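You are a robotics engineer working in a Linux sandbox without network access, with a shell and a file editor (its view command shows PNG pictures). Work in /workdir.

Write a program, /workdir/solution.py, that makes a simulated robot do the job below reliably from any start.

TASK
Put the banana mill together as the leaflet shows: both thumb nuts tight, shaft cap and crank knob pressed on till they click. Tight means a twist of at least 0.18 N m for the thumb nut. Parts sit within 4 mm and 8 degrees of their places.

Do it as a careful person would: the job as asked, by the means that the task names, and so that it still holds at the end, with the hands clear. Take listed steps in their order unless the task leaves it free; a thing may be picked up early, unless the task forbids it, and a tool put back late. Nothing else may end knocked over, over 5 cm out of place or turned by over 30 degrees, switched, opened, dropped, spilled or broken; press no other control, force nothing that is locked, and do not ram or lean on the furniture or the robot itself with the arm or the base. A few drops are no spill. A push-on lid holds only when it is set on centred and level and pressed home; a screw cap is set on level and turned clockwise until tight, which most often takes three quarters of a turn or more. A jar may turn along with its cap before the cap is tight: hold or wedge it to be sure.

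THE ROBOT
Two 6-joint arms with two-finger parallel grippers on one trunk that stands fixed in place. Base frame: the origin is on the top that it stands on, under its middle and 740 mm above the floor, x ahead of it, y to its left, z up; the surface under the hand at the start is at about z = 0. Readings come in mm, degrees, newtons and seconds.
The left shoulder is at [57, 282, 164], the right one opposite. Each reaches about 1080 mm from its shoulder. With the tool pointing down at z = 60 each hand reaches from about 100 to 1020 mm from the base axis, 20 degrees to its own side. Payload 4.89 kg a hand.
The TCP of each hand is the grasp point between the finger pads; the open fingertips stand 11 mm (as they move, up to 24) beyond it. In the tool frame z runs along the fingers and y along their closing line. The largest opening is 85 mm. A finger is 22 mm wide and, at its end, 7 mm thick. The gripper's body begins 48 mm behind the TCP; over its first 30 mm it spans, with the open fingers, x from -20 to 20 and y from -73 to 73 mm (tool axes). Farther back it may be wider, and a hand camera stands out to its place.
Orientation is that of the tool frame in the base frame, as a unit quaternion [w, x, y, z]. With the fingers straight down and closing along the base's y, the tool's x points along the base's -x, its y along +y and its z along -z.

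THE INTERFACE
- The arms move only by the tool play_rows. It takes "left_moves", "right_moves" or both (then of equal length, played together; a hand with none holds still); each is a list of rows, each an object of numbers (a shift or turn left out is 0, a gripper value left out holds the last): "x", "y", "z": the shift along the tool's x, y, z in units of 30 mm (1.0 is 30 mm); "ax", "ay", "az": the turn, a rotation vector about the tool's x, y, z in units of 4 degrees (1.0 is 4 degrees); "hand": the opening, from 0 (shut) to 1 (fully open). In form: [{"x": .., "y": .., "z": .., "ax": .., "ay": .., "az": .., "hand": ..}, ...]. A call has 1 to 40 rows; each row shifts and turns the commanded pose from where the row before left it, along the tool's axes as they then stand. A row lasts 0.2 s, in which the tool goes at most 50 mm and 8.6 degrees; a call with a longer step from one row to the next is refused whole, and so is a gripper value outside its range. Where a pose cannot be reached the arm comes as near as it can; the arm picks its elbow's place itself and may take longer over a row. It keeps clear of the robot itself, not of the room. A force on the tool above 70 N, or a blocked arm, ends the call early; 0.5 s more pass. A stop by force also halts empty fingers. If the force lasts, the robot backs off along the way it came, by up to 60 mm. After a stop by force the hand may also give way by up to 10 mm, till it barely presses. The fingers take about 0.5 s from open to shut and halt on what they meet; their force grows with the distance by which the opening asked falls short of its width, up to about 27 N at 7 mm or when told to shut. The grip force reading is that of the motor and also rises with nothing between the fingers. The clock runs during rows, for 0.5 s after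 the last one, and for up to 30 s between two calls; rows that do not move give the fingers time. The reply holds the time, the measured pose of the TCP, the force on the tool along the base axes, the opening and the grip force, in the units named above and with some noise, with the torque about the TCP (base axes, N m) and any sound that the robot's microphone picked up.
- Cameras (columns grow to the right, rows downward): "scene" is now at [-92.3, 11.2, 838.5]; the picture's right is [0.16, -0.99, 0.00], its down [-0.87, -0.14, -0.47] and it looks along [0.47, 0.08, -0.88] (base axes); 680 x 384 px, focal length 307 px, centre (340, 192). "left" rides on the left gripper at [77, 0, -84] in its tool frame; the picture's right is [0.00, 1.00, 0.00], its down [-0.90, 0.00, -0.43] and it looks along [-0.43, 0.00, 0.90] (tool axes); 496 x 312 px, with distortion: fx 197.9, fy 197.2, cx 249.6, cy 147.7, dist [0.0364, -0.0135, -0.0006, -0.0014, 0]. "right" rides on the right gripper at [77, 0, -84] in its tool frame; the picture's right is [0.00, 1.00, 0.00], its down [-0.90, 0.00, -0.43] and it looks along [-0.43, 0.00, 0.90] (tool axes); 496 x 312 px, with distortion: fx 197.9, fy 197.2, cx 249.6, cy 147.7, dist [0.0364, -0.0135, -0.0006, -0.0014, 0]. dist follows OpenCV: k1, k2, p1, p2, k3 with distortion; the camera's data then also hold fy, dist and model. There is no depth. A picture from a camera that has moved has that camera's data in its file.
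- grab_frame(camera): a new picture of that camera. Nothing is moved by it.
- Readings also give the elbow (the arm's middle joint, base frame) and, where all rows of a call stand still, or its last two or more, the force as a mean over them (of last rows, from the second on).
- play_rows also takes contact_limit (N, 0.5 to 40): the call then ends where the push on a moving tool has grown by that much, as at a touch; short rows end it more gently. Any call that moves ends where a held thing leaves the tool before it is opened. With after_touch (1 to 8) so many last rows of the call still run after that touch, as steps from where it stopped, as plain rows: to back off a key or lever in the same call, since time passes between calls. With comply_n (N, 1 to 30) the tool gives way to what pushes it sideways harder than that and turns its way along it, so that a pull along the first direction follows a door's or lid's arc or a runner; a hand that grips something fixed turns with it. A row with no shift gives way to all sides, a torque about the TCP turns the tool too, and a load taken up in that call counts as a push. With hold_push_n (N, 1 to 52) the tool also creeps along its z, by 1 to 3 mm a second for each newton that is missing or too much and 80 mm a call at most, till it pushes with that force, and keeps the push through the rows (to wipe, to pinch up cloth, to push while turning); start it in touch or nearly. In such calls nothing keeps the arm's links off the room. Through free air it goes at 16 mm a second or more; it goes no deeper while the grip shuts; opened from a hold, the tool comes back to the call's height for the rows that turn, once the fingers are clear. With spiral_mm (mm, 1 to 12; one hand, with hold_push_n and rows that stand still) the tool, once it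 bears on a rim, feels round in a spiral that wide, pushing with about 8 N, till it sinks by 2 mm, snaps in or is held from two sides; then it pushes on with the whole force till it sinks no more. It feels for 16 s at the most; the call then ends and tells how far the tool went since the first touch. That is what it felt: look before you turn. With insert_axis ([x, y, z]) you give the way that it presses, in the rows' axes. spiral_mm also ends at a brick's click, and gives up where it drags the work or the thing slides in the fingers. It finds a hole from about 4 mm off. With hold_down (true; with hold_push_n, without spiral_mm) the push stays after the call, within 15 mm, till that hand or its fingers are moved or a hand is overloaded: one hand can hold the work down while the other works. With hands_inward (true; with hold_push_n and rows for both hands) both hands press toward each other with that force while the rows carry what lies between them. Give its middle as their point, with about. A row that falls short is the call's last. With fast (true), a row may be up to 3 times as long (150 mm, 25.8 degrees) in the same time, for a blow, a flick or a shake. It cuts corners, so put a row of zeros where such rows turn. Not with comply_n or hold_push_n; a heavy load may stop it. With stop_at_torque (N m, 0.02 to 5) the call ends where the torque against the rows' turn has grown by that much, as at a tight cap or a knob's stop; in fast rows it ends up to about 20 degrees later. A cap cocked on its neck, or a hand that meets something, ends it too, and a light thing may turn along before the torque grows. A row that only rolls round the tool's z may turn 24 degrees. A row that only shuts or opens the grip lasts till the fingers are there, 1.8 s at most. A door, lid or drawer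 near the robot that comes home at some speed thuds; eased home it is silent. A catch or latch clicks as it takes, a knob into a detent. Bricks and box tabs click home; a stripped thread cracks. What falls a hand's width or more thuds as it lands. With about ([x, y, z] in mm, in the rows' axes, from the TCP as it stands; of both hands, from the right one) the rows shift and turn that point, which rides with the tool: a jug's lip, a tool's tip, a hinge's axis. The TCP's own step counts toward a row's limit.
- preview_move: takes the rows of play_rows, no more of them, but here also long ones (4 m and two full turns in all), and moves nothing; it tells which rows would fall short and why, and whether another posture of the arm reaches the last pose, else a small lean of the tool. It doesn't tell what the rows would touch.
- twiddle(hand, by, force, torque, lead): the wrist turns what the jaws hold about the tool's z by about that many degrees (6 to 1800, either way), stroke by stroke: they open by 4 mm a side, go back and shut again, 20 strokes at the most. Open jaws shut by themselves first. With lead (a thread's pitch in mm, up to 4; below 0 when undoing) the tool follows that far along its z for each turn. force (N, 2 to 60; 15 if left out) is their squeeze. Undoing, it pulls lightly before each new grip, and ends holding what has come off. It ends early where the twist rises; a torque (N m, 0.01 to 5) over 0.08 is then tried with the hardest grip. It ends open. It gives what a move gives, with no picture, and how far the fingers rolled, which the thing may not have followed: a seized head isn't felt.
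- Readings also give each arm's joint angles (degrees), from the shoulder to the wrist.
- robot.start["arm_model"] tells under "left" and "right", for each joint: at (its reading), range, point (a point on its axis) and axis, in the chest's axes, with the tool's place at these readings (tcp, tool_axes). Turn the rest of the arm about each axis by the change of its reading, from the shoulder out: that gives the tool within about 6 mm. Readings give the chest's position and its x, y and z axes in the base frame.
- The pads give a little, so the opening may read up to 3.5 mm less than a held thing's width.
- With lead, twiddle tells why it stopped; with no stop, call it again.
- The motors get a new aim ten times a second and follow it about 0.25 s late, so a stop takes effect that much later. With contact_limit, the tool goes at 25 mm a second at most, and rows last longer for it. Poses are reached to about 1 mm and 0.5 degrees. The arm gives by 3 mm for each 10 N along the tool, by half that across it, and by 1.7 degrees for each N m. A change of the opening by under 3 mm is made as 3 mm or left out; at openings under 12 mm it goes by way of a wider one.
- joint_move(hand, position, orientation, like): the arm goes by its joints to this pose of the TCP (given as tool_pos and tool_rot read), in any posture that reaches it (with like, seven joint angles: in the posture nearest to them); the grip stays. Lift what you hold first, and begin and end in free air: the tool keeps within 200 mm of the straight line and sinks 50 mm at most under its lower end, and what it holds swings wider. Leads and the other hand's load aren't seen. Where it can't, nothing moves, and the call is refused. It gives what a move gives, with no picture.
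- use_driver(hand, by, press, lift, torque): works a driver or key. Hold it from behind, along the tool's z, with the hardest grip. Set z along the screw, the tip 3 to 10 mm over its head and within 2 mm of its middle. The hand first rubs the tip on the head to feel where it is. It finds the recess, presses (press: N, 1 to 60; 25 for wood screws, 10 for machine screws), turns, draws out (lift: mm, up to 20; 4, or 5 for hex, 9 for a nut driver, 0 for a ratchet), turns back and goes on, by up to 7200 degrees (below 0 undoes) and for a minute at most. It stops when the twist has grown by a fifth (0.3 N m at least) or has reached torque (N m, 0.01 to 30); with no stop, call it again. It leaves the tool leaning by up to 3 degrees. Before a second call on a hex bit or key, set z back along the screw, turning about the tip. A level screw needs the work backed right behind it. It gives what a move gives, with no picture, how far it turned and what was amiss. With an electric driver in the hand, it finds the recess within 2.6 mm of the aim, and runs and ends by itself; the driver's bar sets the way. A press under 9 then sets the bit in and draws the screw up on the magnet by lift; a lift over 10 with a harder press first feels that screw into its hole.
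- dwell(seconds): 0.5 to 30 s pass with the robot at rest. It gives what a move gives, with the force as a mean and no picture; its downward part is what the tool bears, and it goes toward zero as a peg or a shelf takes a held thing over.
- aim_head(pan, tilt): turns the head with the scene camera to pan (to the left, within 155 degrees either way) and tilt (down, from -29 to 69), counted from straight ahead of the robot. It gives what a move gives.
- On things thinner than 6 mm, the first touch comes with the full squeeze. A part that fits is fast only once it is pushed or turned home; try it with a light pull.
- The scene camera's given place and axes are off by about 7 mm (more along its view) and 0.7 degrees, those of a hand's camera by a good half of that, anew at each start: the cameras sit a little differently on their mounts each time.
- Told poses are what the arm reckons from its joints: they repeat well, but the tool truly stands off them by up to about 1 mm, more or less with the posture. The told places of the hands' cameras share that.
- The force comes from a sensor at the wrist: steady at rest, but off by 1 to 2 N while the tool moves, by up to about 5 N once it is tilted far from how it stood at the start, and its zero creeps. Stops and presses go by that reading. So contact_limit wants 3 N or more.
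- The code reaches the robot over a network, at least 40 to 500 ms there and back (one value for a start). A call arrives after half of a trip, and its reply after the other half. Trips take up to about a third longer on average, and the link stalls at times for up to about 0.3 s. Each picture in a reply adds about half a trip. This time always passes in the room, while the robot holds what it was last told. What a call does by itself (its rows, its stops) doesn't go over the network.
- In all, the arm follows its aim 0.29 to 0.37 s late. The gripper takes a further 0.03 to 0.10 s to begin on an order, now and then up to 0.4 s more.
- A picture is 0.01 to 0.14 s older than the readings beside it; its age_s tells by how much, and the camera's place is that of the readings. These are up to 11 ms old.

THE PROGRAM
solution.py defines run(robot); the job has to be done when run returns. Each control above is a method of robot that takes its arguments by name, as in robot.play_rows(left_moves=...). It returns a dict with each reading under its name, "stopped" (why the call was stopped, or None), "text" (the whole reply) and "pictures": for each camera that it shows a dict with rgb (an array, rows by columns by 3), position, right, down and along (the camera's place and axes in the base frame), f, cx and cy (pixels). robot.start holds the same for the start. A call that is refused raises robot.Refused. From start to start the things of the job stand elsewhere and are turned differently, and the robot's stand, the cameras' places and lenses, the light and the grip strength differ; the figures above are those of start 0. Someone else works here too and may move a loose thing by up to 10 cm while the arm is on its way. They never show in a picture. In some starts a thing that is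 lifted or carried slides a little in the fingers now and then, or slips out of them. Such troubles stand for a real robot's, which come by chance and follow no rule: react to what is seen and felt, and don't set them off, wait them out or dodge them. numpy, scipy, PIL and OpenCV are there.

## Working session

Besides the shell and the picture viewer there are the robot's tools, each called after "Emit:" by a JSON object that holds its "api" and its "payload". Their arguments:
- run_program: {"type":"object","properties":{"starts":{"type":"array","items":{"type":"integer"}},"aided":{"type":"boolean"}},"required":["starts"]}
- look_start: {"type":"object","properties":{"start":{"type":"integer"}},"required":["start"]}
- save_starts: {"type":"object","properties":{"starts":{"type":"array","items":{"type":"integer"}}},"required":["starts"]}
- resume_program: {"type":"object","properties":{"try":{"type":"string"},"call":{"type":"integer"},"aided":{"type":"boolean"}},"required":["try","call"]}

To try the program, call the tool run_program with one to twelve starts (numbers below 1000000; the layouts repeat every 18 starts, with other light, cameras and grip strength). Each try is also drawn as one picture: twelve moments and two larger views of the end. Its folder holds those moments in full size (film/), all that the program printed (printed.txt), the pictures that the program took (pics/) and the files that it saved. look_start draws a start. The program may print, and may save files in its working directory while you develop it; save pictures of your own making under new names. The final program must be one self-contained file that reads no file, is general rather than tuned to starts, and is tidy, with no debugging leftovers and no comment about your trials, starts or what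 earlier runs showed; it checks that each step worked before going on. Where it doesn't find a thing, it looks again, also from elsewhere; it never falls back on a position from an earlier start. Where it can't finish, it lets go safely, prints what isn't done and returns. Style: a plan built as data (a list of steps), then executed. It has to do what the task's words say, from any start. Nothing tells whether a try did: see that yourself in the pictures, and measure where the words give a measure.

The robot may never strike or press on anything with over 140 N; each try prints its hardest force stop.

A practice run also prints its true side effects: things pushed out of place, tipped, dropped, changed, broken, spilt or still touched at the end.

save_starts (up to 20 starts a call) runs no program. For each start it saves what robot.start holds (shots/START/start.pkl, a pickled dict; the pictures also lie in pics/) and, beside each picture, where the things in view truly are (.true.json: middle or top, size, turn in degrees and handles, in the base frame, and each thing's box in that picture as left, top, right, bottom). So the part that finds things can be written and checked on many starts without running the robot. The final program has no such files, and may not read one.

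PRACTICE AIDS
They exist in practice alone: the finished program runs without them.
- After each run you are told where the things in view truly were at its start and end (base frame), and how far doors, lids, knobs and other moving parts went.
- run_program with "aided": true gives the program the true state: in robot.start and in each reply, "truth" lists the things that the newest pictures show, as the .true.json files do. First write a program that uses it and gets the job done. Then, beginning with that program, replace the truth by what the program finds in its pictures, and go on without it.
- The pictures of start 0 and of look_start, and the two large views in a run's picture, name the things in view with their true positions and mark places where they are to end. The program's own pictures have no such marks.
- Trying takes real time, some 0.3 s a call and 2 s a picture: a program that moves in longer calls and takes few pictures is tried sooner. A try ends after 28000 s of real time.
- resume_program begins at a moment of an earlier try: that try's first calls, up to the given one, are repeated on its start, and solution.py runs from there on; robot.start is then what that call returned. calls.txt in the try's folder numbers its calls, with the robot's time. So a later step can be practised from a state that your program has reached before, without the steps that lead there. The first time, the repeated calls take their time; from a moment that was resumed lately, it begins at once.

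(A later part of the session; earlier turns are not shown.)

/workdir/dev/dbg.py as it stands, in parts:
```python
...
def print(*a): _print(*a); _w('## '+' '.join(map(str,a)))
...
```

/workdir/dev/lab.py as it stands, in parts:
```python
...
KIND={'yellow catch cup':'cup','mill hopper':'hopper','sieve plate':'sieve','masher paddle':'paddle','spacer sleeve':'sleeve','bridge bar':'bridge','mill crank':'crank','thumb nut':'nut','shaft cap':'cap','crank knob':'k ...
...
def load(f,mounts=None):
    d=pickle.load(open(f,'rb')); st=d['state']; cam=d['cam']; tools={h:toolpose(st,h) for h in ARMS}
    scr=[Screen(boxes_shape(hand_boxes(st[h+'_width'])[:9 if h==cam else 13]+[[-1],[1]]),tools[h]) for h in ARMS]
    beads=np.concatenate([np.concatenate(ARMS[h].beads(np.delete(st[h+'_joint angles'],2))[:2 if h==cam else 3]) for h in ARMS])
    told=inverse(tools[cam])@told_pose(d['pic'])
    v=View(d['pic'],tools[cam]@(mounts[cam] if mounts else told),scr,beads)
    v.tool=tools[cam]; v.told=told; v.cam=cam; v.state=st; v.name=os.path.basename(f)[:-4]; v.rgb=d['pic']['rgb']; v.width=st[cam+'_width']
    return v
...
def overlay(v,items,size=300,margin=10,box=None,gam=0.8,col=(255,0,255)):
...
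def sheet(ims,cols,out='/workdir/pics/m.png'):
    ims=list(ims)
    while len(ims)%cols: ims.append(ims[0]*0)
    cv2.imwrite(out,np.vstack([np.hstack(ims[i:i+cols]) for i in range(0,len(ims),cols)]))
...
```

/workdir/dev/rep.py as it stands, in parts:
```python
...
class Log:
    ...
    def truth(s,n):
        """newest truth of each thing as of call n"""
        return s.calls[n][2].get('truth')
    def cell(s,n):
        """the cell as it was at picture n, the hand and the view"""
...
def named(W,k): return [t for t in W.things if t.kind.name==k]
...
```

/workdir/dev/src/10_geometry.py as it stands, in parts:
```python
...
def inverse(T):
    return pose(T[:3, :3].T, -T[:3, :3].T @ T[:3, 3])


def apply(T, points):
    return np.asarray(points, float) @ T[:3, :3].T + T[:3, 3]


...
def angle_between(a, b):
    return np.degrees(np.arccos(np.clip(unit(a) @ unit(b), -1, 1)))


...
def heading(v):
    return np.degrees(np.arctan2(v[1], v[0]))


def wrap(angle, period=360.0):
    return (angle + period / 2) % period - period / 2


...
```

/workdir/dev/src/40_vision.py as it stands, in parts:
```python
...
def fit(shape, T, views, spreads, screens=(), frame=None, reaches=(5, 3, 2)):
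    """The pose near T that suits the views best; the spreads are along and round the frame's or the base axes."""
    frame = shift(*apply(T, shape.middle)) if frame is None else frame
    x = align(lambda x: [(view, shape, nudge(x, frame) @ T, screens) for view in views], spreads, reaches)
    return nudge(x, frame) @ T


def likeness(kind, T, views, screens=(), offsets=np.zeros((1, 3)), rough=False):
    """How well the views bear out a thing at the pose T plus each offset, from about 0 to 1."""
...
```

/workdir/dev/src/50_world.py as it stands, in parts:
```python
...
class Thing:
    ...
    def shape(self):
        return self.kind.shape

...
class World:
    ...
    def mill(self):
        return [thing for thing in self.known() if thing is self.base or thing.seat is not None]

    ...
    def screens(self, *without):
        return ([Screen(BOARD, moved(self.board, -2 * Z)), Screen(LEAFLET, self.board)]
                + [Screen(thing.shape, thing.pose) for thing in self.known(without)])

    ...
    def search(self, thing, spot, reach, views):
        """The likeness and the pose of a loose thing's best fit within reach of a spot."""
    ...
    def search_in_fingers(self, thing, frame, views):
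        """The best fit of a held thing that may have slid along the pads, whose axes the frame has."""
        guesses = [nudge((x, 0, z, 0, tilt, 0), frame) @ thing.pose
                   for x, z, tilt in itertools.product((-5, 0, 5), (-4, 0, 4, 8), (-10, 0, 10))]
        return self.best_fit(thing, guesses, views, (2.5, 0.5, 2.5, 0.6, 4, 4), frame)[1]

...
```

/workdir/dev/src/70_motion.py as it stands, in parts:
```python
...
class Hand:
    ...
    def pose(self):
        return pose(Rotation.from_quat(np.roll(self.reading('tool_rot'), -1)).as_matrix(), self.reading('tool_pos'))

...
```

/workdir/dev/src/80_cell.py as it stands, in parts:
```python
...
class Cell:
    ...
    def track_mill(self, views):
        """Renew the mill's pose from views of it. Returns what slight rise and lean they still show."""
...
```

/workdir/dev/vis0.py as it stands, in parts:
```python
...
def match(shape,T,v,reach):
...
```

View /workdir/runs/016_start12/film.png

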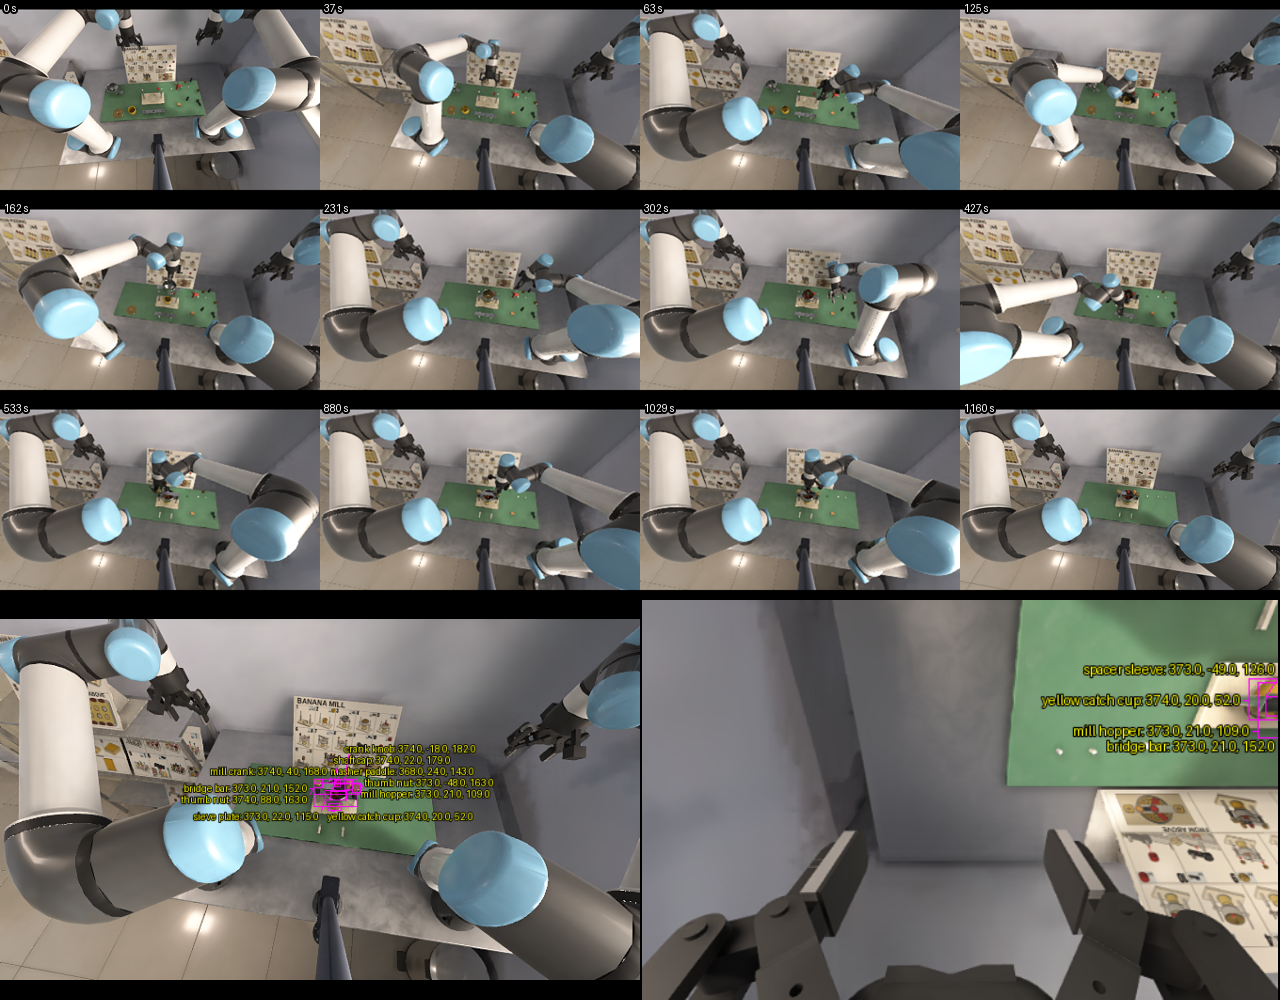

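```bash
cd /workdir/runs; for s in 5 10 0; do echo "== $s"; grep -E '^## |mill_likeness|spiral|lower' 016_start$s/trace.txt | awk '/mill_like/{gsub(/.*\(\(/,"");gsub(/\|t[0-9]* /," ");gsub(/\) #.\) ->/," ");printf "M[%s %s %s %s] ",$1,$2,$4,$5;next} /spiral/{printf "SPIRAL%s ",$1;next} /^lower/{printf "L%s ",substr($(NF-1),1,1);next} {print}' | cut -c1-230; done; grep -E 'spiral' 016_start*/trace.txt | cut -c1-210
```

```text
== 5
M[374.7 69.7 h-90 0.75] LT M[374.2 69.9 h-90 0.73] ## cup into the ring: done
M[374.5 69.9 h-90 0.75] LT M[374.8 70.2 h-90 0.64] ## hopper over the posts: done
M[374.5 69.9 h-90 0.67] LT M[373.9 69.8 h-90 0.52] ## sieve into the hopper: done
M[373.6 69.9 h-91 0.58] LT M[373.6 70.0 h-90 0.55] ## paddle onto the pin: done
M[374.3 70.1 h-90 0.54] LT M[374.4 69.6 h-90 0.55] ## left sleeve: done
M[374.5 69.9 h-90 0.76] LT M[374.6 69.7 h-90 0.70] ## right sleeve: done
M[374.8 69.9 h-90 0.53] SPIRAL@209 LT M[373.4 69.5 h-90 0.50] ## bridge over the posts: done
M[375.3 71.9 h-88 0.45] SPIRAL@236 LT M[375.8 71.5 h-88 0.46] M[376.4 72.5 h-88 0.48] ## left thumb nut: done
M[376.6 71.7 h-87 0.57] LT M[376.7 72.0 h-87 0.56] M[376.3 71.0 h-88 0.51] ## right thumb nut: done
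M[376.6 72.0 h-87 0.45] LT M[376.3 71.6 h-87 0.50] ## crank onto the shaft: done
M[375.1 71.3 h-88 0.43] SPIRAL@340 LT M[374.9 71.8 h-88 0.44] M[374.7 71.5 h-88 0.43] ## shaft cap: done
M[376.8 71.9 h-88 0.56] LT M[376.3 71.7 h-88 0.59] M[376.1 71.0 h-87 0.59] ## crank knob: done
== 10
M[375.0 120.0 h-90 0.60] LT M[374.7 120.4 h-90 0.72] ## cup into the ring: done
M[375.1 120.0 h-90 0.77] LT M[375.4 120.1 h-90 0.67] ## hopper over the posts: done
M[374.8 120.0 h-90 0.65] LT M[374.6 119.8 h-90 0.56] ## sieve into the hopper: done
## paddle onto the pin: the paddle is not where it was
M[374.7 120.2 h-90 0.63] SPIRAL@139 SPIRAL@141 LF M[374.7 119.9 h-90 0.58] LT M[374.4 119.8 h-90 0.56] ## paddle onto the pin: done
M[374.7 119.9 h-90 0.66] LT M[375.0 119.4 h-90 0.62] ## left sleeve: done
M[374.0 119.7 h-89 0.67] LT M[374.0 118.9 h-89 0.63] ## right sleeve: done
M[375.0 119.5 h-90 0.54] SPIRAL@230 LT M[374.9 120.6 h-90 0.59] ## bridge over the posts: done
M[374.7 119.2 h-90 0.56] LT M[373.9 119.1 h-90 0.56] M[373.9 118.8 h-90 0.48] ## left thumb nut: done
M[373.3 119.2 h-90 0.64] LT M[373.8 118.7 h-90 0.65] M[373.3 118.7 h-90 0.55] ## right thumb nut: done
## crank onto the shaft: the crank slipped out of the fingers
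M[373.7 119.0 h-90 0.59] SPIRAL@353 LT M[373.2 119.0 h-90 0.51] ## crank onto the shaft: done
M[373.3 119.9 h-90 0.51] SPIRAL@380 LT M[373.7 119.5 h-90 0.52] M[373.5 119.3 h-90 0.53] ## shaft cap: done
M[374.1 119.5 h-90 0.49] SPIRAL@421 LT M[374.1 119.2 h-90 0.51] M[373.2 119.3 h-90 0.54] ## crank knob: done
== 0
## cup into the ring: the cup slipped out of the fingers
## cup into the ring: the cup slipped out of the fingers
## cup into the ring: the cup has moved
## cup into the ring: the cup is not where it was
M[375.3 120.2 h-90 0.61] SPIRAL@103 LT M[373.7 120.6 h-90 0.64] ## cup into the ring: done
M[374.1 120.2 h-90 0.73] LT M[374.2 120.4 h-90 0.62] ## hopper over the posts: done
M[373.5 119.8 h-90 0.60] LT M[373.5 120.1 h-90 0.51] ## sieve into the hopper: done
M[373.3 120.4 h-90 0.52] LT M[373.4 120.1 h-90 0.48] ## paddle onto the pin: done
M[373.4 120.2 h-90 0.56] LT M[373.5 120.3 h-90 0.54] ## left sleeve: done
M[373.6 120.3 h-90 0.70] LT M[373.6 120.1 h-90 0.64] ## right sleeve: done
M[373.6 120.8 h-90 0.60] SPIRAL@261 LT M[373.5 120.8 h-90 0.59] ## bridge over the posts: done
M[373.3 120.5 h-90 0.54] LT M[372.5 121.0 h-90 0.58] M[372.9 121.4 h-90 0.48] ## left thumb nut: done
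## right thumb nut: the nut slipped out of the fingers
M[372.9 121.0 h-90 0.67] LT M[372.6 121.3 h-90 0.61] M[373.1 120.7 h-90 0.56] ## right thumb nut: done
M[372.7 120.5 h-90 0.55] LT M[372.7 120.7 h-90 0.54] ## crank onto the shaft: done
M[372.6 120.3 h-90 0.54] LT M[372.2 120.2 h-90 0.54] M[372.0 120.8 h-90 0.47] ## shaft cap: done
M[372.4 120.5 h-90 0.43] LT M[372.7 121.2 h-90 0.46] M[372.3 120.2 h-90 0.46] ## crank knob: done
016_start0/trace.txt:      @103 t275 play left_mo=5 hold_pu=8 spiral_=4 p[375.0 117.7 72.1] F[-0.9 0.4 6.4] w54.9
016_start0/trace.txt:      @261 t597 play left_mo=5 hold_pu=8 spiral_=4 p[372.5 119.7 172.1] F[4.1 -3.2 5.9] w26.0
016_start10/trace.txt:      @139 t332 play left_mo=5 hold_pu=8 spiral_=4 p[375.9 119.3 184.3] F[-0.5 1.6 7.9] w9.9
016_start10/trace.txt:      @141 t351 play left_mo=5 hold_pu=8 spiral_=4 p[375.9 119.6 183.3] F[-1.2 -2.4 7.8] w9.9
016_start10/trace.txt:      @230 t538 play left_mo=5 hold_pu=8 spiral_=4 p[374.3 118.8 171.2] F[0.1 -0.6 1.6] w25.8 s:row 5 (left hand): it sank and bears again, or is held from two sides; the commanded pose 
016_start10/trace.txt:      @353 t1107 play right_m=5 hold_pu=8 spiral_=4 p[372.3 118.8 183.5] F[0.4 -0.2 0.3] w24.7 s:row 5 (right hand): it sank and bears again, or is held from two sides; the commanded pose
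016_start10/trace.txt:      @380 t1170 play left_mo=5 hold_pu=8 spiral_=4 p[372.3 120.7 199.8] F[0.5 -1.7 2.4] w18.6 s:row 5 (left hand): it sank and bears again, or is held from two sides; the commanded pose 
016_start10/trace.txt:      @421 t1270 play left_mo=5 hold_pu=8 spiral_=4 p[382.3 65.6 193.8] F[-0.3 0.7 9.0] w22.4
016_start12/trace.txt:      @133 t278 play right_m=5 hold_pu=8 spiral_=4 p[375.1 21.7 180.9] F[1.1 0.2 7.6] w10.0
016_start12/trace.txt:      @188 t397 play right_m=5 hold_pu=8 spiral_=4 p[375.9 -45.9 150.2] F[0.4 0.5 0.7] w17.9 s:row 5 (right hand): it sank and bears again, or is held from two sides; the commanded pose
016_start12/trace.txt:      @190 t403 play right_m=5 hold_pu=8 spiral_=4 p[375.5 -46.8 149.8] F[0.3 0.8 1.3] w17.9 s:row 5 (right hand): it sank and bears again, or is held from two sides; the commanded pose
016_start12/trace.txt:      @349 t1029 play right_m=5 hold_pu=8 spiral_=4 p[376.8 22.8 198.4] F[-8.4 -6.6 9.8] w18.9
016_start12/trace.txt:      @391 t1116 play right_m=5 hold_pu=8 spiral_=4 p[369.4 -34.4 193.5] F[-4.6 0.9 1.4] w22.4 s:row 5 (right hand): it sank and bears again, or is held from two sides; the commanded pose 
016_start5/trace.txt:      @209 t519 play left_mo=5 hold_pu=8 spiral_=4 p[375.3 72.8 169.5] F[6.8 -12.6 3.2] w26.0
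016_start5/trace.txt:      @236 t590 play right_m=5 hold_pu=8 spiral_=4 p[373.3 139.9 190.9] F[-0.2 1.3 0.7] w26.0 s:row 5 (right hand): it sank and bears again, or is held from two sides; the commanded pose
016_start5/trace.txt:      @340 t1166 play left_mo=5 hold_pu=8 spiral_=4 p[377.0 72.7 199.8] F[0.3 1.2 2.4] w18.8 s:row 5 (left hand): it sank and bears again, or is held from two sides; the commanded pose 
```

```bash
cd /workdir/runs; awk '/explore\(\)/{f=1} /cup into the ring: done/{f=0} f' 016_start0/trace.txt | grep -vE 'pic ' | cut -c1-150 | head -70; grep -E 'h:' 016_start*/trace.txt | sed 's/.*\(016_start[0-9]*\).*\(@[0-9]*\).*\(hold_pu=[0-9]*\|contact=[0-9]*\).* h:/\1 \2 \3 /' | cut -c1-200
```

```text
explore() -> None 42.4s
plan(cup #24 True) -> left/w56/c27.1/tilt44>45 5.9s
      @38 t106 play right_m=28 p[400.2 -470.8 378.8] F[0.5 0.6 -0.3] w85.2
      @39 t109 play left_mo=12 p[254.6 303.3 55.1] F[4.0 3.0 -0.3] w85.2
      @41 t114 play left_mo=19 p[173.9 225.0 54.5] F[-3.2 2.4 -1.0] w85.2
examine(left cup) -> #2 1.8s
plan(cup #24 True #1) -> left/w56/c27.1/tilt45>45 2.6s
      @43 t121 play left_mo=10 p[216.2 288.2 74.4] F[2.4 3.4 -1.6] w74.4
      @45 t122 play left_mo=2 p[206.1 292.0 63.1] F[2.0 3.6 -1.2] w74.4
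      @46 t124 play left_mo=8 contact=6 p[179.7 301.9 34.9] F[2.2 3.2 -1.1] w74.4
      @47 t126 play left_mo=3 p[179.9 301.5 35.1] F[2.3 3.1 -1.1] w55.2
      @48 t127 play left_mo=4 p[179.8 301.3 85.0] F[2.5 3.9 -1.3] w0.0 s:row 4 (left hand): the held thing left the tool; the commanded pose is now th
pick(cup left/w56/c27.1/tilt45>45 #2) -> ! 0.1s
## cup into the ring: the cup slipped out of the fingers
      @49 t129 play left_mo=5 p[266.0 302.3 158.1] F[1.6 2.0 -0.9] w85.2
      @51 t132 play left_mo=13 p[137.8 235.5 165.2] F[-2.2 1.2 -1.1] w85.2
      @53 t136 play left_mo=13 p[242.6 265.6 164.8] F[0.2 2.4 -1.3] w85.2
 find(cup #3) -> (176.7 303.2 1.0|t0 h-14) 3.8s
seek(cup) -> None 4.1s
plan(cup #24 True) -> left/w56/c27.3/tilt45>45 5.2s
      @55 t146 play left_mo=4 p[188.8 298.0 106.4] F[2.0 1.8 -0.9] w85.2
      @57 t150 play left_mo=13 p[157.6 267.1 134.6] F[-3.0 0.7 -1.3] w85.2
examine(left cup) -> #2 1.8s
plan(cup #24 True #1) -> left/w56/c27.3/tilt45>45 2.7s
      @59 t159 play left_mo=20 p[217.6 286.4 75.6] F[1.5 3.5 -1.1] w74.0
      @61 t160 play left_mo=2 p[207.7 289.8 64.6] F[1.9 3.4 -1.8] w74.0
      @62 t163 play left_mo=9 contact=6 p[181.9 300.4 37.2] F[2.3 3.4 -1.9] w74.0
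      @63 t164 play left_mo=3 p[182.0 300.3 37.3] F[1.6 3.7 -1.1] w54.3
      @64 t166 play left_mo=4 p[181.4 300.2 87.3] F[1.3 3.7 -2.1] w0.0 s:row 4 (left hand): the held thing left the tool; the commanded pose is now th
pick(cup left/w56/c27.3/tilt45>45 #2) -> ! 0.1s
## cup into the ring: the cup slipped out of the fingers
      @65 t167 play left_mo=4 p[253.2 256.1 157.1] F[1.3 2.8 -2.3] w85.2
      @67 t171 play left_mo=15 p[137.9 234.9 164.9] F[-2.6 0.8 -1.6] w85.2
      @69 t175 play left_mo=13 p[243.3 264.9 165.2] F[0.2 2.1 -2.0] w85.2
 find(cup #3) -> (175.3 303.0 1.4|t0 h8) 1.0s
seek(cup) -> None 1.4s
plan(cup #24 True) -> left/w56/c27.2/tilt45>45 5.3s
      @71 t183 play left_mo=4 p[186.6 298.1 107.0] F[1.2 2.2 -1.6] w85.2
      @73 t186 play left_mo=13 p[156.2 266.5 135.0] F[-2.9 0.9 -1.7] w85.2
examine(left cup) -> #2 1.8s
plan(cup #24 True #1) -> left/w56/c27.3/tilt45>45 2.8s
      @75 t196 play left_mo=20 p[217.0 287.3 75.3] F[2.6 3.6 -1.0] w74.4
pick(cup left/w56/c27.3/tilt45>45 #2) -> ! 0.1s
## cup into the ring: the cup has moved
plan(cup #24 True) -> left/w56/c27.3/tilt45>45 5.9s
      @77 t203 play left_mo=4 p[255.0 302.5 55.1] F[2.4 3.0 -0.6] w85.2
      @79 t208 play left_mo=19 p[174.6 224.1 55.5] F[-2.7 2.2 -2.4] w85.2
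examine(left cup) -> ! 1.8s
## cup into the ring: the cup is not where it was
      @81 t211 play left_mo=6 p[220.0 224.2 157.2] F[-0.6 2.6 -2.0] w85.2
      @83 t215 play left_mo=13 p[283.2 363.9 129.1] F[3.0 2.1 -0.4] w85.2
      @85 t219 play left_mo=17 p[137.9 235.5 164.7] F[-2.7 1.1 -0.9] w85.2
 find(cup #3) -> (121.3 240.9 0.4|t0 h-6) 1.0s
seek(cup) -> None 1.4s
plan(cup #24 True) -> left/w56/c20.8/tilt15>15 4.5s
      @87 t227 play left_mo=6 p[123.4 250.9 105.7] F[-1.2 0.8 -0.3] w85.2
      @89 t232 play left_mo=20 p[200.9 239.8 53.8] F[3.6 3.7 -1.2] w85.2
examine(left cup) -> #2 0.7s
plan(cup #24 True #1) -> left/w56/c20.8/tilt15>15 2.4s
      @91 t240 play left_mo=20 p[119.4 230.2 93.0] F[-0.9 1.7 -0.5] w74.4
      @93 t241 play left_mo=2 p[120.9 233.7 78.2] F[-0.8 1.1 -0.9] w74.4
      @94 t243 play left_mo=8 contact=6 p[122.1 244.1 40.1] F[-1.2 0.9 -0.6] w74.4
      @95 t245 play left_mo=3 p[122.2 243.9 40.3] F[-1.5 0.9 2.4] w55.2
      @96 t246 play left_mo=4 p[121.8 244.3 79.3] F[-1.6 1.2 -2.1] w55.2
pick(cup left/w56/c20.8/tilt15>15 #2) -> None 0.1s
      @97 t252 play left_mo=26 p[377.0 116.0 128.2] F[-0.1 0.3 0.1] w55.2
      @98 t254 play left_mo=3 p[376.8 116.2 88.1] F[0.0 0.2 0.1] w55.2
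 mill_likeness((375.3 120.2 15.6|t0 h-90) #1) -> 0.61 0.0s
take_aim(left cup (0.0 0.0 15.3|t0 h15) False) -> (376.0 116.3 69.7|t164 h105) 0.2s
      @100 t255 play left_mo=2 p[376.8 116.0 77.4] F[-0.1 0.4 0.3] w55.2
016_start0 @437 hold_pu=26 snap
016_start0 @472 hold_pu=26 snap
016_start10/trace.txt:      @328 t1053 play right_m=14 p[303.1 -88.1 230.1] F[0.1 -0.6 -0.5] w0.0 s:row 8 (right hand): the held thing left the tool; the commanded pose is now the measured o h:thud
016_start10 @393 hold_pu=26 snap
016_start10 @433 hold_pu=18 snap
016_start12 @363 hold_pu=26 snap
016_start12 @391 hold_pu=8 snap
016_start5 @354 hold_pu=34 snap
016_start5 @392 hold_pu=26 snap
```

```bash
cd /workdir/runs; python3 - <<'EOF'
import re,glob
for f in sorted(glob.glob('016_start*/trace.txt')):
    L=open(f).read().split('\n'); cur=None
    for l in L:
        m=re.match(r'take_aim\((\w+) (\w+) .* -> \(([-\d.]+) ([-\d.]+) ([-\d.]+)\|t(\d+)',l)
        if m: cur=[m.group(2),[float(m.group(i)) for i in (3,4,5)],180-int(m.group(6)),[]]; continue
        if cur and l.startswith('lower'):
            pre=[x for x in cur[3] if x[0]=='-']; rest=[x for x in cur[3] if x[0]!='-']; F0=pre[-1][2]
            print(f[9:11],cur[0][:6],f't{cur[2]}',' | '.join(f'{k}{n} d[{p[0]-cur[1][0]:.1f} {p[1]-cur[1][1]:.1f} {p[2]-cur[1][2]:.1f}]'+(f' F[{F[0]-F0[0]:.1f} {F[1]-F0[1]:.1f} {F[2]-F0[2]:.1f}]' if len(rest)>1 else '') for k,p,F,n in rest)); cur=None
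        m=re.search(r'@(\d+) .* p\[(.*?)\] F\[(.*?)\]',l)
        if cur and m: cur[3].append(('S' if 'spiral' in l else ('C' if ' s:' in l else 'c') if 'contact' in l else '-',list(map(float,m.group(2).split())),list(map(float,m.group(3).split())),m.group(1) if 'spiral' in l else ''))
EOF
python3 - <<'EOF'
import pickle
f=open('/workdir/runs/016_start12/log.pkl','rb'); L=[]
try:
    while 1: L.append(pickle.load(f))
except EOFError: pass
L=[e for e in L if e[0]!='snap']
for n in (188,349,391,259): print(n,L[n][2]['text'].split('head pan')[1][:700])
EOF
```

```text
0/ cup t16 C d[0.1 0.3 2.9] F[0.2 0.0 1.1] | S103 d[-1.0 1.4 2.4] F[-1.2 0.0 6.4]
0/ hopper t0 C d[-0.3 -0.2 0.1]
0/ sieve t15 C d[0.2 0.0 -0.3]
0/ paddle t0 C d[-0.3 0.1 0.0]
0/ sleeve t0 C d[0.1 -0.1 -0.3]
0/ sleeve t0 C d[-0.3 -0.4 -0.5]
0/ bridge t0 C d[-0.2 -0.4 16.6] F[0.3 -0.2 0.4] | S261 d[-0.3 0.4 -0.7] F[4.9 -3.9 7.2]
0/ nut t3 C d[0.7 0.6 7.3]
0/ nut t4 C d[0.1 -0.1 7.1]
0/ crank t0 C d[0.4 -0.2 0.1]
0/ cap t0 C d[0.2 -0.1 1.7]
0/ knob t30 C d[0.3 0.2 1.8]
10 cup t1 C d[0.1 -0.4 1.7]
10 hopper t0 C d[0.6 0.2 0.0]
10 sieve t15 C d[0.5 -0.4 -0.6]
10 paddle t1 C d[0.5 0.4 4.8] F[0.5 0.1 0.3] | S139 d[0.8 0.1 4.0] F[-0.4 1.3 7.4] | C d[1.0 0.0 4.0] F[-0.1 -0.1 0.7] | S141 d[0.8 0.4 3.0] F[-1.1 -2.7 7.3] | C d[0.8 0.4 2.9] F[0.4 -0.9 0.9]
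10 paddle t1 C d[0.9 -0.2 0.4]
10 sleeve t0 C d[0.3 -0.1 -0.6]
10 sleeve t0 C d[0.2 0.4 -0.3]
10 bridge t0 C d[-0.3 0.3 22.2] F[-0.2 0.2 0.6] | S230 d[0.2 0.7 0.2] F[-0.7 -0.5 0.9]
10 nut t0 C d[0.0 0.8 7.8]
10 nut t0 C d[0.0 0.4 7.4]
10 crank t3 C d[-0.5 0.2 21.3] F[-0.2 0.1 0.4] | S353 d[-2.2 1.8 -3.1] F[0.1 0.7 0.0]
10 cap t0 C d[0.1 -0.4 7.3] F[-0.8 -0.4 0.5] | S380 d[-2.1 2.4 1.8] F[0.1 -1.8 1.1]
10 knob t60 C d[0.2 -0.2 12.1] F[0.3 0.2 -0.3] | S421 d[1.3 0.9 1.1] F[-0.1 0.5 6.8]
12 cup t0 C d[0.0 0.2 1.7]
12 hopper t0 C d[0.7 0.1 0.5]
12 sieve t0 C d[0.3 -1.0 0.0]
12 paddle t0 C d[0.1 0.5 2.6] F[0.0 0.4 1.1] | S133 d[0.1 0.7 1.1] F[1.5 0.1 7.6]
12 sleeve t0 C d[-0.2 0.0 -0.6]
12 sleeve t6 C d[0.2 -0.5 48.7] F[-0.4 -0.1 0.1] | S188 d[-0.7 -2.2 2.9] F[0.1 0.0 0.5] | C d[-0.6 -2.1 2.8] F[0.0 0.3 0.8] | S190 d[-1.1 -3.1 2.5] F[0.0 0.3 1.1]
12 bridge t1 C d[0.4 0.1 1.9]
12 nut t0 C d[0.2 0.1 7.1]
12 nut t0 C d[0.8 -0.7 6.8]
12 crank t0 C d[0.2 0.5 -0.2]
12 cap t0 C d[0.6 0.7 6.6] F[-0.2 0.1 -0.4] | S349 d[3.9 1.8 0.5] F[-8.3 -6.8 9.5]
12 knob t59 C d[0.2 0.0 14.1] F[0.3 0.5 0.2] | S391 d[-0.2 -0.3 0.7] F[0.2 0.5 1.0]
5/ cup t1 C d[0.3 -0.5 2.5]
5/ hopper t0 C d[-0.2 0.0 0.8]
5/ sieve t15 C d[-0.2 -0.1 0.2]
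5/ paddle t0 C d[0.3 -0.1 -0.3]
5/ sleeve t0 C d[0.4 -0.3 -0.3]
5/ sleeve t0 C d[0.6 0.3 -0.2]
5/ bridge t1 C d[0.0 0.7 7.4] F[0.8 0.6 0.6] | S209 d[1.7 4.0 -1.9] F[6.6 -13.3 3.8]
5/ nut t0 C d[0.0 0.5 11.7] F[-0.6 -0.7 -0.8] | S236 d[-0.7 0.6 6.5] F[-0.4 1.2 0.9]
5/ nut t0 C d[-0.2 0.4 7.1]
5/ crank t0 C d[0.6 0.3 -0.1]
5/ cap t4 C d[-0.5 0.3 12.7] F[-0.5 0.0 0.4] | S340 d[-1.5 4.1 4.4] F[-0.2 0.5 1.6]
5/ knob t30 C d[-0.3 -0.3 2.0]
188 , tilt: [7.9, 59.9]
stopped in row 5 (right hand): it sank and bears again, or is held from two sides; the commanded pose is now the measured one
349 , tilt: [7.9, 59.9]
391 , tilt: [7.9, 59.9]
heard: snap
stopped in row 5 (right hand): it sank and bears again, or is held from two sides; the commanded pose is now the measured one
259 , tilt: [7.9, 59.9]
fingers rolled: 228.0
strokes: 4
stopped: the twist at the wrist rose to the torque asked for
```

```bash
cd /workdir/dev; export OMP_NUM_THREADS=1 OPENBLAS_NUM_THREADS=1; cat >> rep.py <<'EOF'
import re
def aims(run):
    """picture numbers at which take_aim began"""
    out=[]; pics=[]
    for l in open(f'/workdir/runs/{run}/trace.txt'):
        m=re.search(r'@(\d+) pic',l)
        if m: pics.append(int(m.group(1)))
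        if l.startswith(' mill_likeness'): first=pics[-1]
        if l.startswith('take_aim'): out.append((first,[p for p in pics if p>first]))
    return out
def true_mid(L,n,kind,near):
    c=[t for t in L.truth(n) or [] if KIND.get(t['name'])==kind]
    if not c: return None
    return min(c,key=lambda t:np.linalg.norm(t['centre']-near))
def mid_of(t,T): return apply(T,[6.5,0,37] if t.kind.name=='paddle' else [0,0,77] if t.kind.name=='base' else t.shape.middle)
EOF
cat > v2.py <<'EOF'
exec(open('rep.py').read())
for run in sys.argv[1:]:
  L=Log(run); ims=[]
  for n,more in aims(run):
    c,H,v=L.cell(n); W=c.world; t=H.load; nom=t.pose.copy(); b0=W.base.pose.copy()
    lean=c.track_mill([v]); v.camera=inverse(lean)@v.camera
    tr=true_mid(L,n,t.kind.name,t.middle); scr=W.screens(t)
    frame=pose(H.pose[:3,:3],(t.pose@H.pinch.frame)[:3,3])
    kept=fit(t.shape,t.pose,[v],(0.5,0.4,0.5,0.4,0.6,1),scr,frame,(3,2)); slid=W.search_in_fingers(t,frame,[v])
    R=H.pose[:3,:3].T; e=lambda T: '[%4.1f %4.1f %4.1f]'%tuple(R@(mid_of(t,T)-tr['centre'])) if tr else '-'
    sc=[likeness(t.kind,T,[v],scr)[0] for T in (nom,kept,slid)]
    ref=next((k for k in ('bridge','hopper','base') if named(W,k)[0] in W.mill() and true_mid(L,n,k,W.base.middle)),None)
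    em='' if not ref else ' mill[%.1f %.1f %.1f]'%(*(named(W,ref)[0].middle-true_mid(L,n,ref,W.base.middle)['centre'])[:2],wrap(heading(W.base.pose[:3,0])-true_mid(L,n,ref,W.base.middle)['yaw'],180))
    print(run[-2:],n,t.kind.name[:5].ljust(5),'nom',e(nom),'kept',e(kept),'slid',e(slid),'t%.0f/%s'%(angle_between(slid[:3,2],Z),tr and tr['tilt']),'%.2f %.2f %.2f'%tuple(sc),'*'*len(more),em,'lean z%.1f'%(apply(lean,W.base.pose[:3,3])[2]-16))
    ims.append(overlay(v,[(t.shape,nom,scr)],300,30))
  sheet(ims,5,f'/workdir/pics/a{run[-2:]}.png')
EOF
python v2.py 016_start5 016_start10 > o1.txt & python v2.py 016_start12 016_start0 > o2.txt; wait; cat o1.txt o2.txt
```

```text
t5 52 cup   nom [ 0.2 -0.6 -0.7] kept [ 0.8 -0.4 -1.1] slid [ 1.3 -0.4 -1.8] t1/1 0.79 0.82 0.80   mill[-0.3 -0.3 0.1] lean z0.4
t5 75 hoppe nom [ 0.2 -0.1 -1.1] kept [ 0.4  0.5 -0.5] slid [ 0.3 -0.0  0.5] t0/0 0.60 0.85 0.86   mill[-0.5 -0.1 0.1] lean z0.1
t5 100 sieve nom [ 0.6 -0.6 -0.3] kept [ 1.6 -0.8  0.1] slid [ 1.1 -0.7 -0.3] t6/1 0.45 0.67 0.68   mill[0.5 0.9 0.3] lean z-0.6
t5 128 paddl nom [-5.7 -9.7 -0.1] kept [-5.1 -9.9  0.2] slid [-4.0 -9.8 -1.1] t1/0 0.61 0.65 0.67   mill[-1.4 0.8 -0.6] lean z0.7
t5 156 sleev nom [ 0.3  0.4  0.6] kept [-0.2  0.6  0.4] slid [-0.9  0.6  1.3] t0/1 0.64 0.71 0.73   mill[-0.7 1.1 -0.2] lean z0.3
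t5 180 sleev nom [-0.4  0.3  0.1] kept [-0.6  0.3  0.1] slid [-4.6  0.1  5.8] t3/0 0.70 0.72 0.74   mill[-0.6 0.9 0.2] lean z0.4
t5 206 bridg nom [ 0.5 -0.4  0.2] kept [ 1.2  0.7  0.5] slid [ 1.2  0.8  0.8] t1/0 0.21 0.68 0.70   mill[-0.3 0.9 0.4] lean z0.3
t5 231 nut   nom [-0.5  0.2  0.5] kept [-0.5  1.1  0.6] slid [-3.1  1.0  4.4] t0/0 0.65 0.71 0.74   mill[-0.7 -1.1 -1.4] lean z-0.3
t5 270 nut   nom [-0.5 -0.1  0.5] kept [ 0.3 -0.1  1.1] slid [-2.1 -0.1  4.7] t1/0 0.72 0.78 0.82   mill[-1.4 -1.3 0.0] lean z0.5
t5 309 crank nom [ 1.3 -0.7 -0.8] kept [ 1.4 -1.0 -0.5] slid [-0.9 -1.1  2.6] t2/0 0.56 0.58 0.60   mill[-0.4 -1.0 0.1] lean z0.9
t5 334 cap   nom [ 0.2  0.0 -1.3] kept [ 1.2 -0.2 -0.4] slid [-3.8 -0.5  6.2] t2/0 0.36 0.54 0.62 *  mill[-1.9 -1.7 -0.6] lean z0.2
t5 376 knob  nom [-1.0 -0.0 -0.7] kept [-0.9  0.2 -0.5] slid [-0.9  0.2 -0.5] t2/2 0.65 0.66 0.67   mill[-0.2 -1.1 -0.7] lean z0.3
10 52 cup   nom [ 0.1  0.3 -0.6] kept [ 0.4  0.4 -1.0] slid [-1.9  0.2  2.3] t1/0 0.84 0.87 0.87   mill[0.0 -0.0 0.0] lean z0.5
10 75 hoppe nom [ 0.2 -0.2  0.6] kept [ 0.2  0.1  1.3] slid [ 0.2  0.1  1.6] t0/0 0.77 0.85 0.86   mill[0.1 0.0 0.0] lean z0.1
10 99 sieve nom [ 0.1 -0.3 -0.4] kept [ 0.7 -0.5  0.3] slid [ 0.4 -0.5  1.0] t0/0 0.62 0.71 0.72   mill[-0.2 0.0 -0.0] lean z0.2
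10 136 paddl nom [-10.5 -0.0 -5.0] kept [-9.1 -0.0 -4.4] slid [-9.6 -0.2 -0.7] t0/0 0.39 0.68 0.72   mill[-0.3 0.1 -0.1] lean z0.1
10 144 paddl nom [-10.6  0.3 -3.1] kept [-10.2  0.8 -2.9] slid [-11.0  0.9 -3.9] t3/0 0.69 0.71 0.72 *  mill[-0.3 0.8 0.2] lean z0.2
10 172 sleev nom [ 0.5 -0.2  1.2] kept [ 0.3 -0.2  1.2] slid [-2.9 -0.1  5.2] t2/0 0.59 0.62 0.66   mill[-0.3 0.8 0.2] lean z0.1
10 198 sleev nom [-0.7  0.1  0.5] kept [-0.9  0.5  0.4] slid [-1.3  0.6  0.9] t0/0 0.56 0.61 0.61   mill[-1.0 0.5 0.5] lean z-0.3
10 227 bridg nom [ 0.1 -0.4 -0.7] kept [ 1.1  0.5 -0.7] slid [ 1.2  0.5 -0.7] t0/0 0.27 0.74 0.74   mill[-0.0 0.3 -0.2] lean z-0.1
10 254 nut   nom [ 0.6  0.3  0.3] kept [ 0.1  0.2 -0.0] slid [-2.5  0.2  3.2] t4/0 0.70 0.75 0.79   mill[0.7 0.2 0.1] lean z-0.4
10 292 nut   nom [ 0.9  0.6  0.3] kept [ 0.7  0.8  0.2] slid [-0.1  0.8  1.1] t3/0 0.82 0.80 0.82   mill[-0.7 0.2 0.4] lean z0.3
10 347 crank nom [-1.4 -0.1 -0.8] kept [-1.8 -0.4 -0.5] slid [-3.8 -0.4  3.6] t3/1 0.56 0.65 0.72 *  mill[0.7 1.0 0.2] lean z-0.1
10 375 cap   nom [ 0.2 -0.2  0.0] kept [ 0.6 -0.0  0.4] slid [-3.0  0.1  5.4] t1/0 0.59 0.63 0.66   mill[0.3 1.9 0.2] lean z0.1
10 415 knob  nom [ 0.1  0.0 -1.1] kept [-0.3  0.6 -1.6] slid [ 1.2  0.7 -3.8] t2/1 0.70 0.81 0.78   mill[1.1 1.5 0.1] lean z-0.2
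12 53 cup   nom [-0.4 -0.1 -0.0] kept [-0.1 -0.1 -0.7] slid [-2.8 -0.1  3.2] t1/0 0.83 0.80 0.81   mill[0.3 -0.5 0.1] lean z0.8
12 80 hoppe nom [-0.3  0.5  0.5] kept [-0.3  1.0  0.3] slid [-0.3  1.0  0.4] t0/0 0.73 0.86 0.90   mill[-0.1 -0.2 0.0] lean z0.4
12 102 sieve nom [-1.2 -0.3 -1.0] kept [-0.9 -0.3 -0.9] slid [-0.9 -0.3 -0.9] t0/0 0.75 0.75 0.76   mill[0.6 -0.2 0.0] lean z0.3
12 127 paddl nom [-0.5  0.6  0.7] kept [ 0.1 -0.1  0.7] slid [ 0.6 -0.1 -0.0] t0/0 0.64 0.73 0.74   mill[-0.7 0.2 -0.0] lean z0.7
12 156 sleev nom [-0.6  0.4  0.2] kept [-0.5  0.1  0.3] slid [-1.3  0.0  1.4] t2/1 0.70 0.73 0.74   mill[0.4 -1.0 -0.2] lean z-0.5
12 181 sleev nom [ 0.4 -0.3  0.4] kept [ 1.1 -0.9  1.1] slid [-3.0 -1.2  6.9] t3/0 0.47 0.52 0.62 *  mill[0.5 -1.9 0.1] lean z0.5
12 213 bridg nom [-0.7  0.8 -2.7] kept [-1.1  1.4 -1.6] slid [-1.2  1.4  0.3] t0/0 0.29 0.75 0.78   mill[1.1 -0.8 -0.2] lean z0.2
12 240 nut   nom [-1.0 -0.1 -0.4] kept [-0.4 -0.1 -0.0] slid [-0.6 -0.2  0.2] t4/1 0.76 0.81 0.85   mill[-0.9 -0.6 -0.2] lean z-0.2
12 280 nut   nom [-0.1  0.5  0.1] kept [ 0.4 -0.7  0.5] slid [-0.3 -1.0  1.4] t4/0 0.67 0.75 0.81   mill[-0.7 -1.0 0.4] lean z0.9
12 318 crank nom [-1.0 -0.1 -0.0] kept [-0.6 -0.3  0.8] slid [-1.5 -0.4  2.6] t2/0 0.60 0.65 0.68   mill[-0.1 -1.4 -0.0] lean z0.4
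12 345 cap   nom [ 0.1 -0.1  0.0] kept [ 1.1 -0.1  0.8] slid [ 2.8  0.0 -1.3] t1/0 0.50 0.71 0.68   mill[-0.7 -1.4 -0.1] lean z1.0
12 385 knob  nom [-0.4  0.4  0.3] kept [-0.3  0.2  0.4] slid [-0.0  0.2  0.5] t3/1 0.61 0.61 0.70 *  mill[-0.2 -1.7 0.0] lean z-0.1
t0 99 cup   nom [-0.4 -0.2 -1.1] kept [-0.2  0.2 -1.7] slid [-1.7 -0.2  1.5] t2/1 0.63 0.64 0.69   mill[0.3 0.2 0.1] lean z-0.4
t0 124 hoppe nom [ 0.2  0.3  0.8] kept [-0.5  0.9  1.0] slid [-0.6  0.9  1.4] t1/1 0.37 0.63 0.65   mill[0.1 0.2 0.2] lean z0.2
t0 152 sieve nom [-0.2 -0.2 -0.1] kept [-0.2 -0.3  0.3] slid [-0.7 -0.2  1.0] t1/1 0.61 0.65 0.65   mill[-0.5 -0.2 0.0] lean z0.6
t0 178 paddl nom [ 6.1  9.6 -0.7] kept [ 6.5  9.2 -0.5] slid [ 6.7  9.2 -0.8] t0/0 0.73 0.79 0.79   mill[-0.8 0.1 0.1] lean z1.0
t0 202 sleev nom [-0.7  0.1  0.1] kept [-0.6  0.0  0.4] slid [-4.5 -0.0  5.4] t3/0 0.53 0.54 0.58   mill[-0.7 -0.1 -0.0] lean z0.4
t0 229 sleev nom [-0.3 -0.1 -0.2] kept [-0.0  0.1  0.1] slid [-0.2  0.1  0.2] t1/0 0.42 0.48 0.52   mill[-0.6 0.0 0.2] lean z0.2
t0 256 bridg nom [-0.1  0.1 -1.9] kept [ 1.3  0.9 -0.6] slid [ 1.2  0.9  0.1] t1/0 0.19 0.75 0.77   mill[-0.6 0.5 0.0] lean z0.1
t0 283 nut   nom [ 0.0 -0.2 -1.7] kept [ 0.6 -0.8 -1.2] slid [-2.6 -0.8  3.5] t5/0 0.61 0.67 0.73 *  mill[0.3 -0.5 -0.2] lean z-0.3
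t0 343 nut   nom [-0.0  0.3 -0.0] kept [ 0.3 -0.1  0.3] slid [ 0.1 -0.1  0.7] t3/0 0.69 0.74 0.82 *  mill[0.9 0.0 -0.7] lean z0.6
t0 400 crank nom [ 1.6  0.5 -1.1] kept [ 1.3  1.0 -1.1] slid [ 0.4  1.0 -0.0] t1/0 0.37 0.44 0.45   mill[0.7 -0.5 0.2] lean z-0.2
t0 422 cap   nom [-0.5 -0.4 -1.2] kept [-0.5  0.1 -1.1] slid [-1.1  0.1 -0.2] t1/0 0.54 0.58 0.58   mill[0.6 -0.7 0.2] lean z-0.1
t0 457 knob  nom [-0.3  0.0 -0.9] kept [-0.1  0.3 -0.6] slid [-0.3  0.3 -0.6] t4/1 0.57 0.57 0.61   mill[0.4 -0.5 0.4] lean z0.8
```

View /workdir/pics/at5.png

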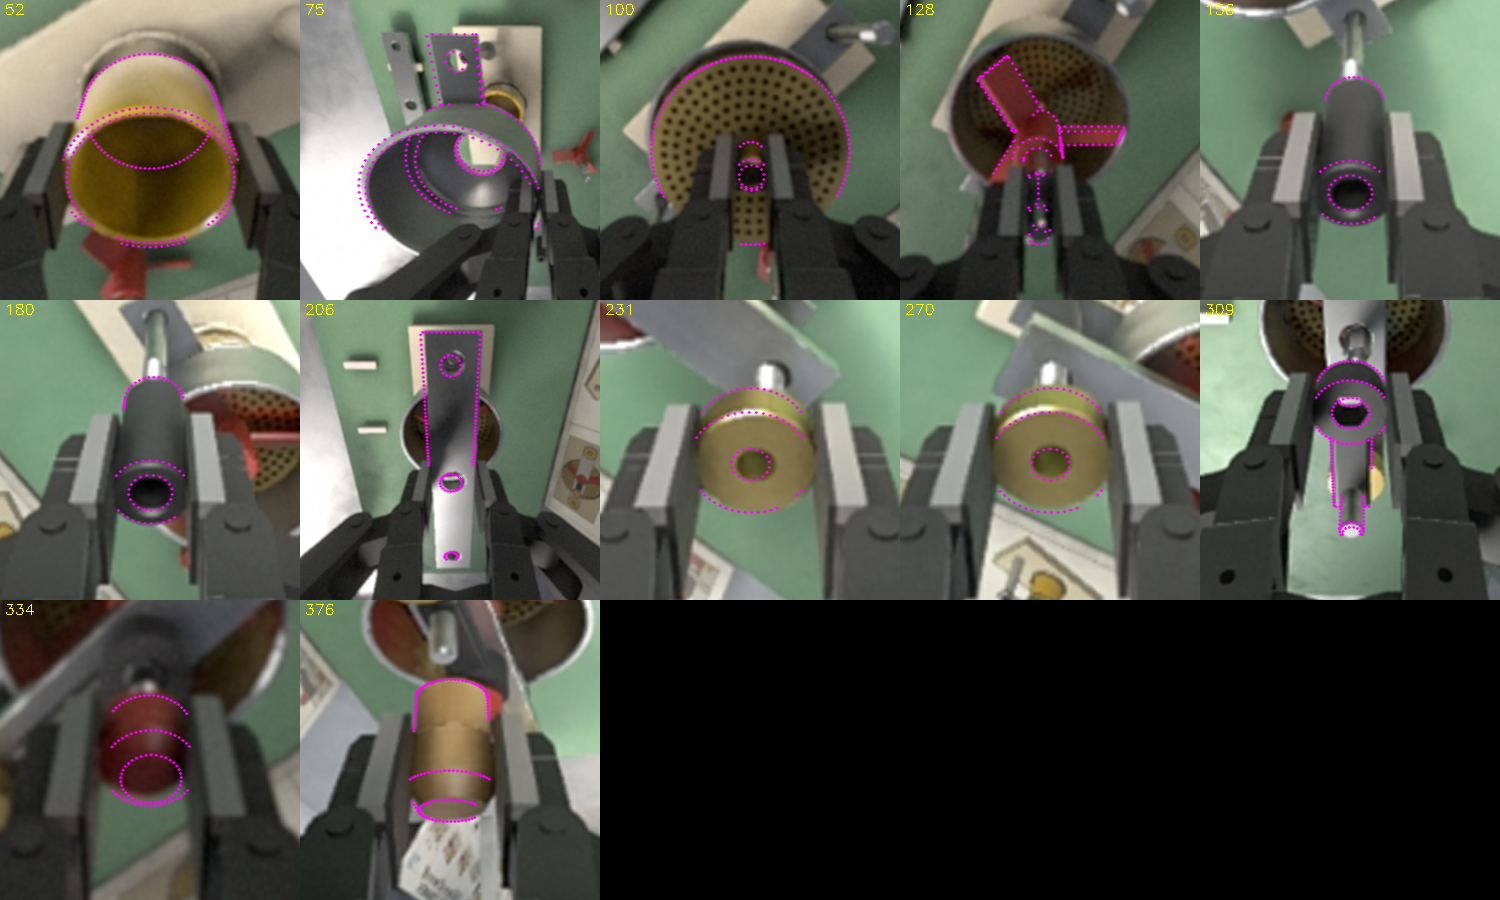

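```bash
cd /workdir/runs; for s in 0 10; do grep -B5 -A14 -E '(nut|crank) slipped' 016_start$s/trace.txt | grep -v 'pic ' | cut -c1-140; echo; done; grep -B3 -A12 'paddle is not where' 016_start10/trace.txt | grep -v 'pic ' | cut -c1-140; sed -n '/def plan_move/,$p' /dev/null; cat 016_start10/calls.txt | sed -n 326,330p
```

```text
      @321 t876 play right_m=2 p[363.7 -212.0 45.3] F[-0.4 -1.0 -0.7] w44.9
      @322 t877 play right_m=3 p[363.6 -211.9 45.3] F[0.0 -0.4 -0.6] w26.8
      @323 t878 play right_m=3 p[363.7 -211.9 75.0] F[0.3 -0.7 -1.5] w26.8
pick(nut right/w26.8/c8.4/tilt0>0 #2) -> None 0.1s
      @324 t879 play right_m=12 p[364.2 -211.7 152.5] F[0.1 -0.4 -0.9] w0.0 s:row 3 (right hand): the held thing left the tool; the commande
## right thumb nut: the nut slipped out of the fingers
      @325 t881 play right_m=3 p[365.1 -210.7 181.9] F[-0.1 -0.8 -1.4] w85.2
      @327 t886 play right_m=21 p[434.8 -172.0 160.7] F[-0.5 -0.9 -1.5] w85.2
      @329 t890 play right_m=16 p[364.9 -330.8 132.3] F[1.6 1.0 -0.1] w85.2
 find(nut #3) -> (362.7 -211.6 15.9|t0 h-1) 0.4s
seek(nut) -> None 0.8s
plan(nut #24 True) -> right/w26.8/c8.5/tilt0>0 1.4s
      @331 t896 play right_m=16 p[375.6 -218.1 90.4] F[0.0 -0.4 -0.7] w85.2
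      @333 t901 play right_m=21 p[365.7 -211.4 91.4] F[-0.5 -0.7 -1.7] w85.2
examine(right nut) -> #2 0.5s

      @325 t1048 play right_m=2 p[228.7 -187.0 43.9] F[0.6 -0.4 -0.4] w42.2
      @326 t1049 play right_m=3 p[228.7 -187.0 44.0] F[0.8 -0.3 1.3] w24.7
      @327 t1051 play right_m=3 p[228.3 -187.0 73.4] F[0.4 -0.6 -0.9] w24.7
pick(crank right/w24.4/c15.6/tilt0>0 #2) -> None 0.1s
      @328 t1053 play right_m=14 p[303.1 -88.1 230.1] F[0.1 -0.6 -0.5] w0.0 s:row 8 (right hand): the held thing left the tool; the commande
## crank onto the shaft: the crank slipped out of the fingers
      @329 t1054 play right_m=3 p[304.3 -98.0 179.2] F[0.1 -0.1 -0.1] w85.1
      @331 t1060 play right_m=25 p[306.0 -30.1 160.4] F[-0.4 -1.5 0.0] w85.1
      @333 t1064 play right_m=13 p[230.5 -104.3 160.1] F[0.4 -0.8 -0.9] w85.1
 find(crank #3) -> (272.3 -128.3 16.4|t0 h-87) 2.4s
seek(crank) -> None 3.0s
plan(crank #1 True) -> right/w24.4/c15.4/tilt0>0 0.6s
      @335 t1069 play right_m=6 p[283.9 -151.0 107.5] F[-0.3 -0.9 -0.5] w85.1
      @337 t1073 play right_m=15 p[338.0 -181.8 57.3] F[-0.1 1.0 -1.2] w85.1
examine(right crank) -> #2 1.2s

      @113 t256 play left_mo=21 p[492.8 -55.4 158.1] F[-0.8 0.0 -0.4] w85.1
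examine(left paddle) -> ! 1.6s
## paddle onto the pin: the paddle is not where it was
      @115 t262 play left_mo=20 p[398.9 469.7 379.0] F[0.2 0.3 -0.2] w85.1
      @116 t267 play right_m=20 p[566.0 -13.1 152.8] F[-0.2 0.5 0.4] w85.1
      @118 t270 play right_m=11 p[452.6 -122.0 160.5] F[1.6 0.1 -1.0] w85.1
      @120 t274 play right_m=14 p[426.7 -19.8 159.7] F[0.5 -1.0 -0.2] w85.1
 find(paddle #3) -> (498.8 -101.9 15.9|t0 h44) 4.1s
seek(paddle) -> None 4.8s
plan(paddle #3 True) -> left/w10/c6.5/tilt0>0 0.2s
      @122 t283 play right_m=17 p[399.1 -469.4 380.0] F[0.7 -0.4 -0.3] w85.1
      @123 t288 play left_mo=22 p[504.6 -95.2 157.5] F[-0.8 0.1 0.3] w85.1
326 1049.4 s play_rows
327 1050.8 s play_rows
328 1052.9 s play_rows
329 1054.3 s play_rows
330 1054.4 s grab_frame
```

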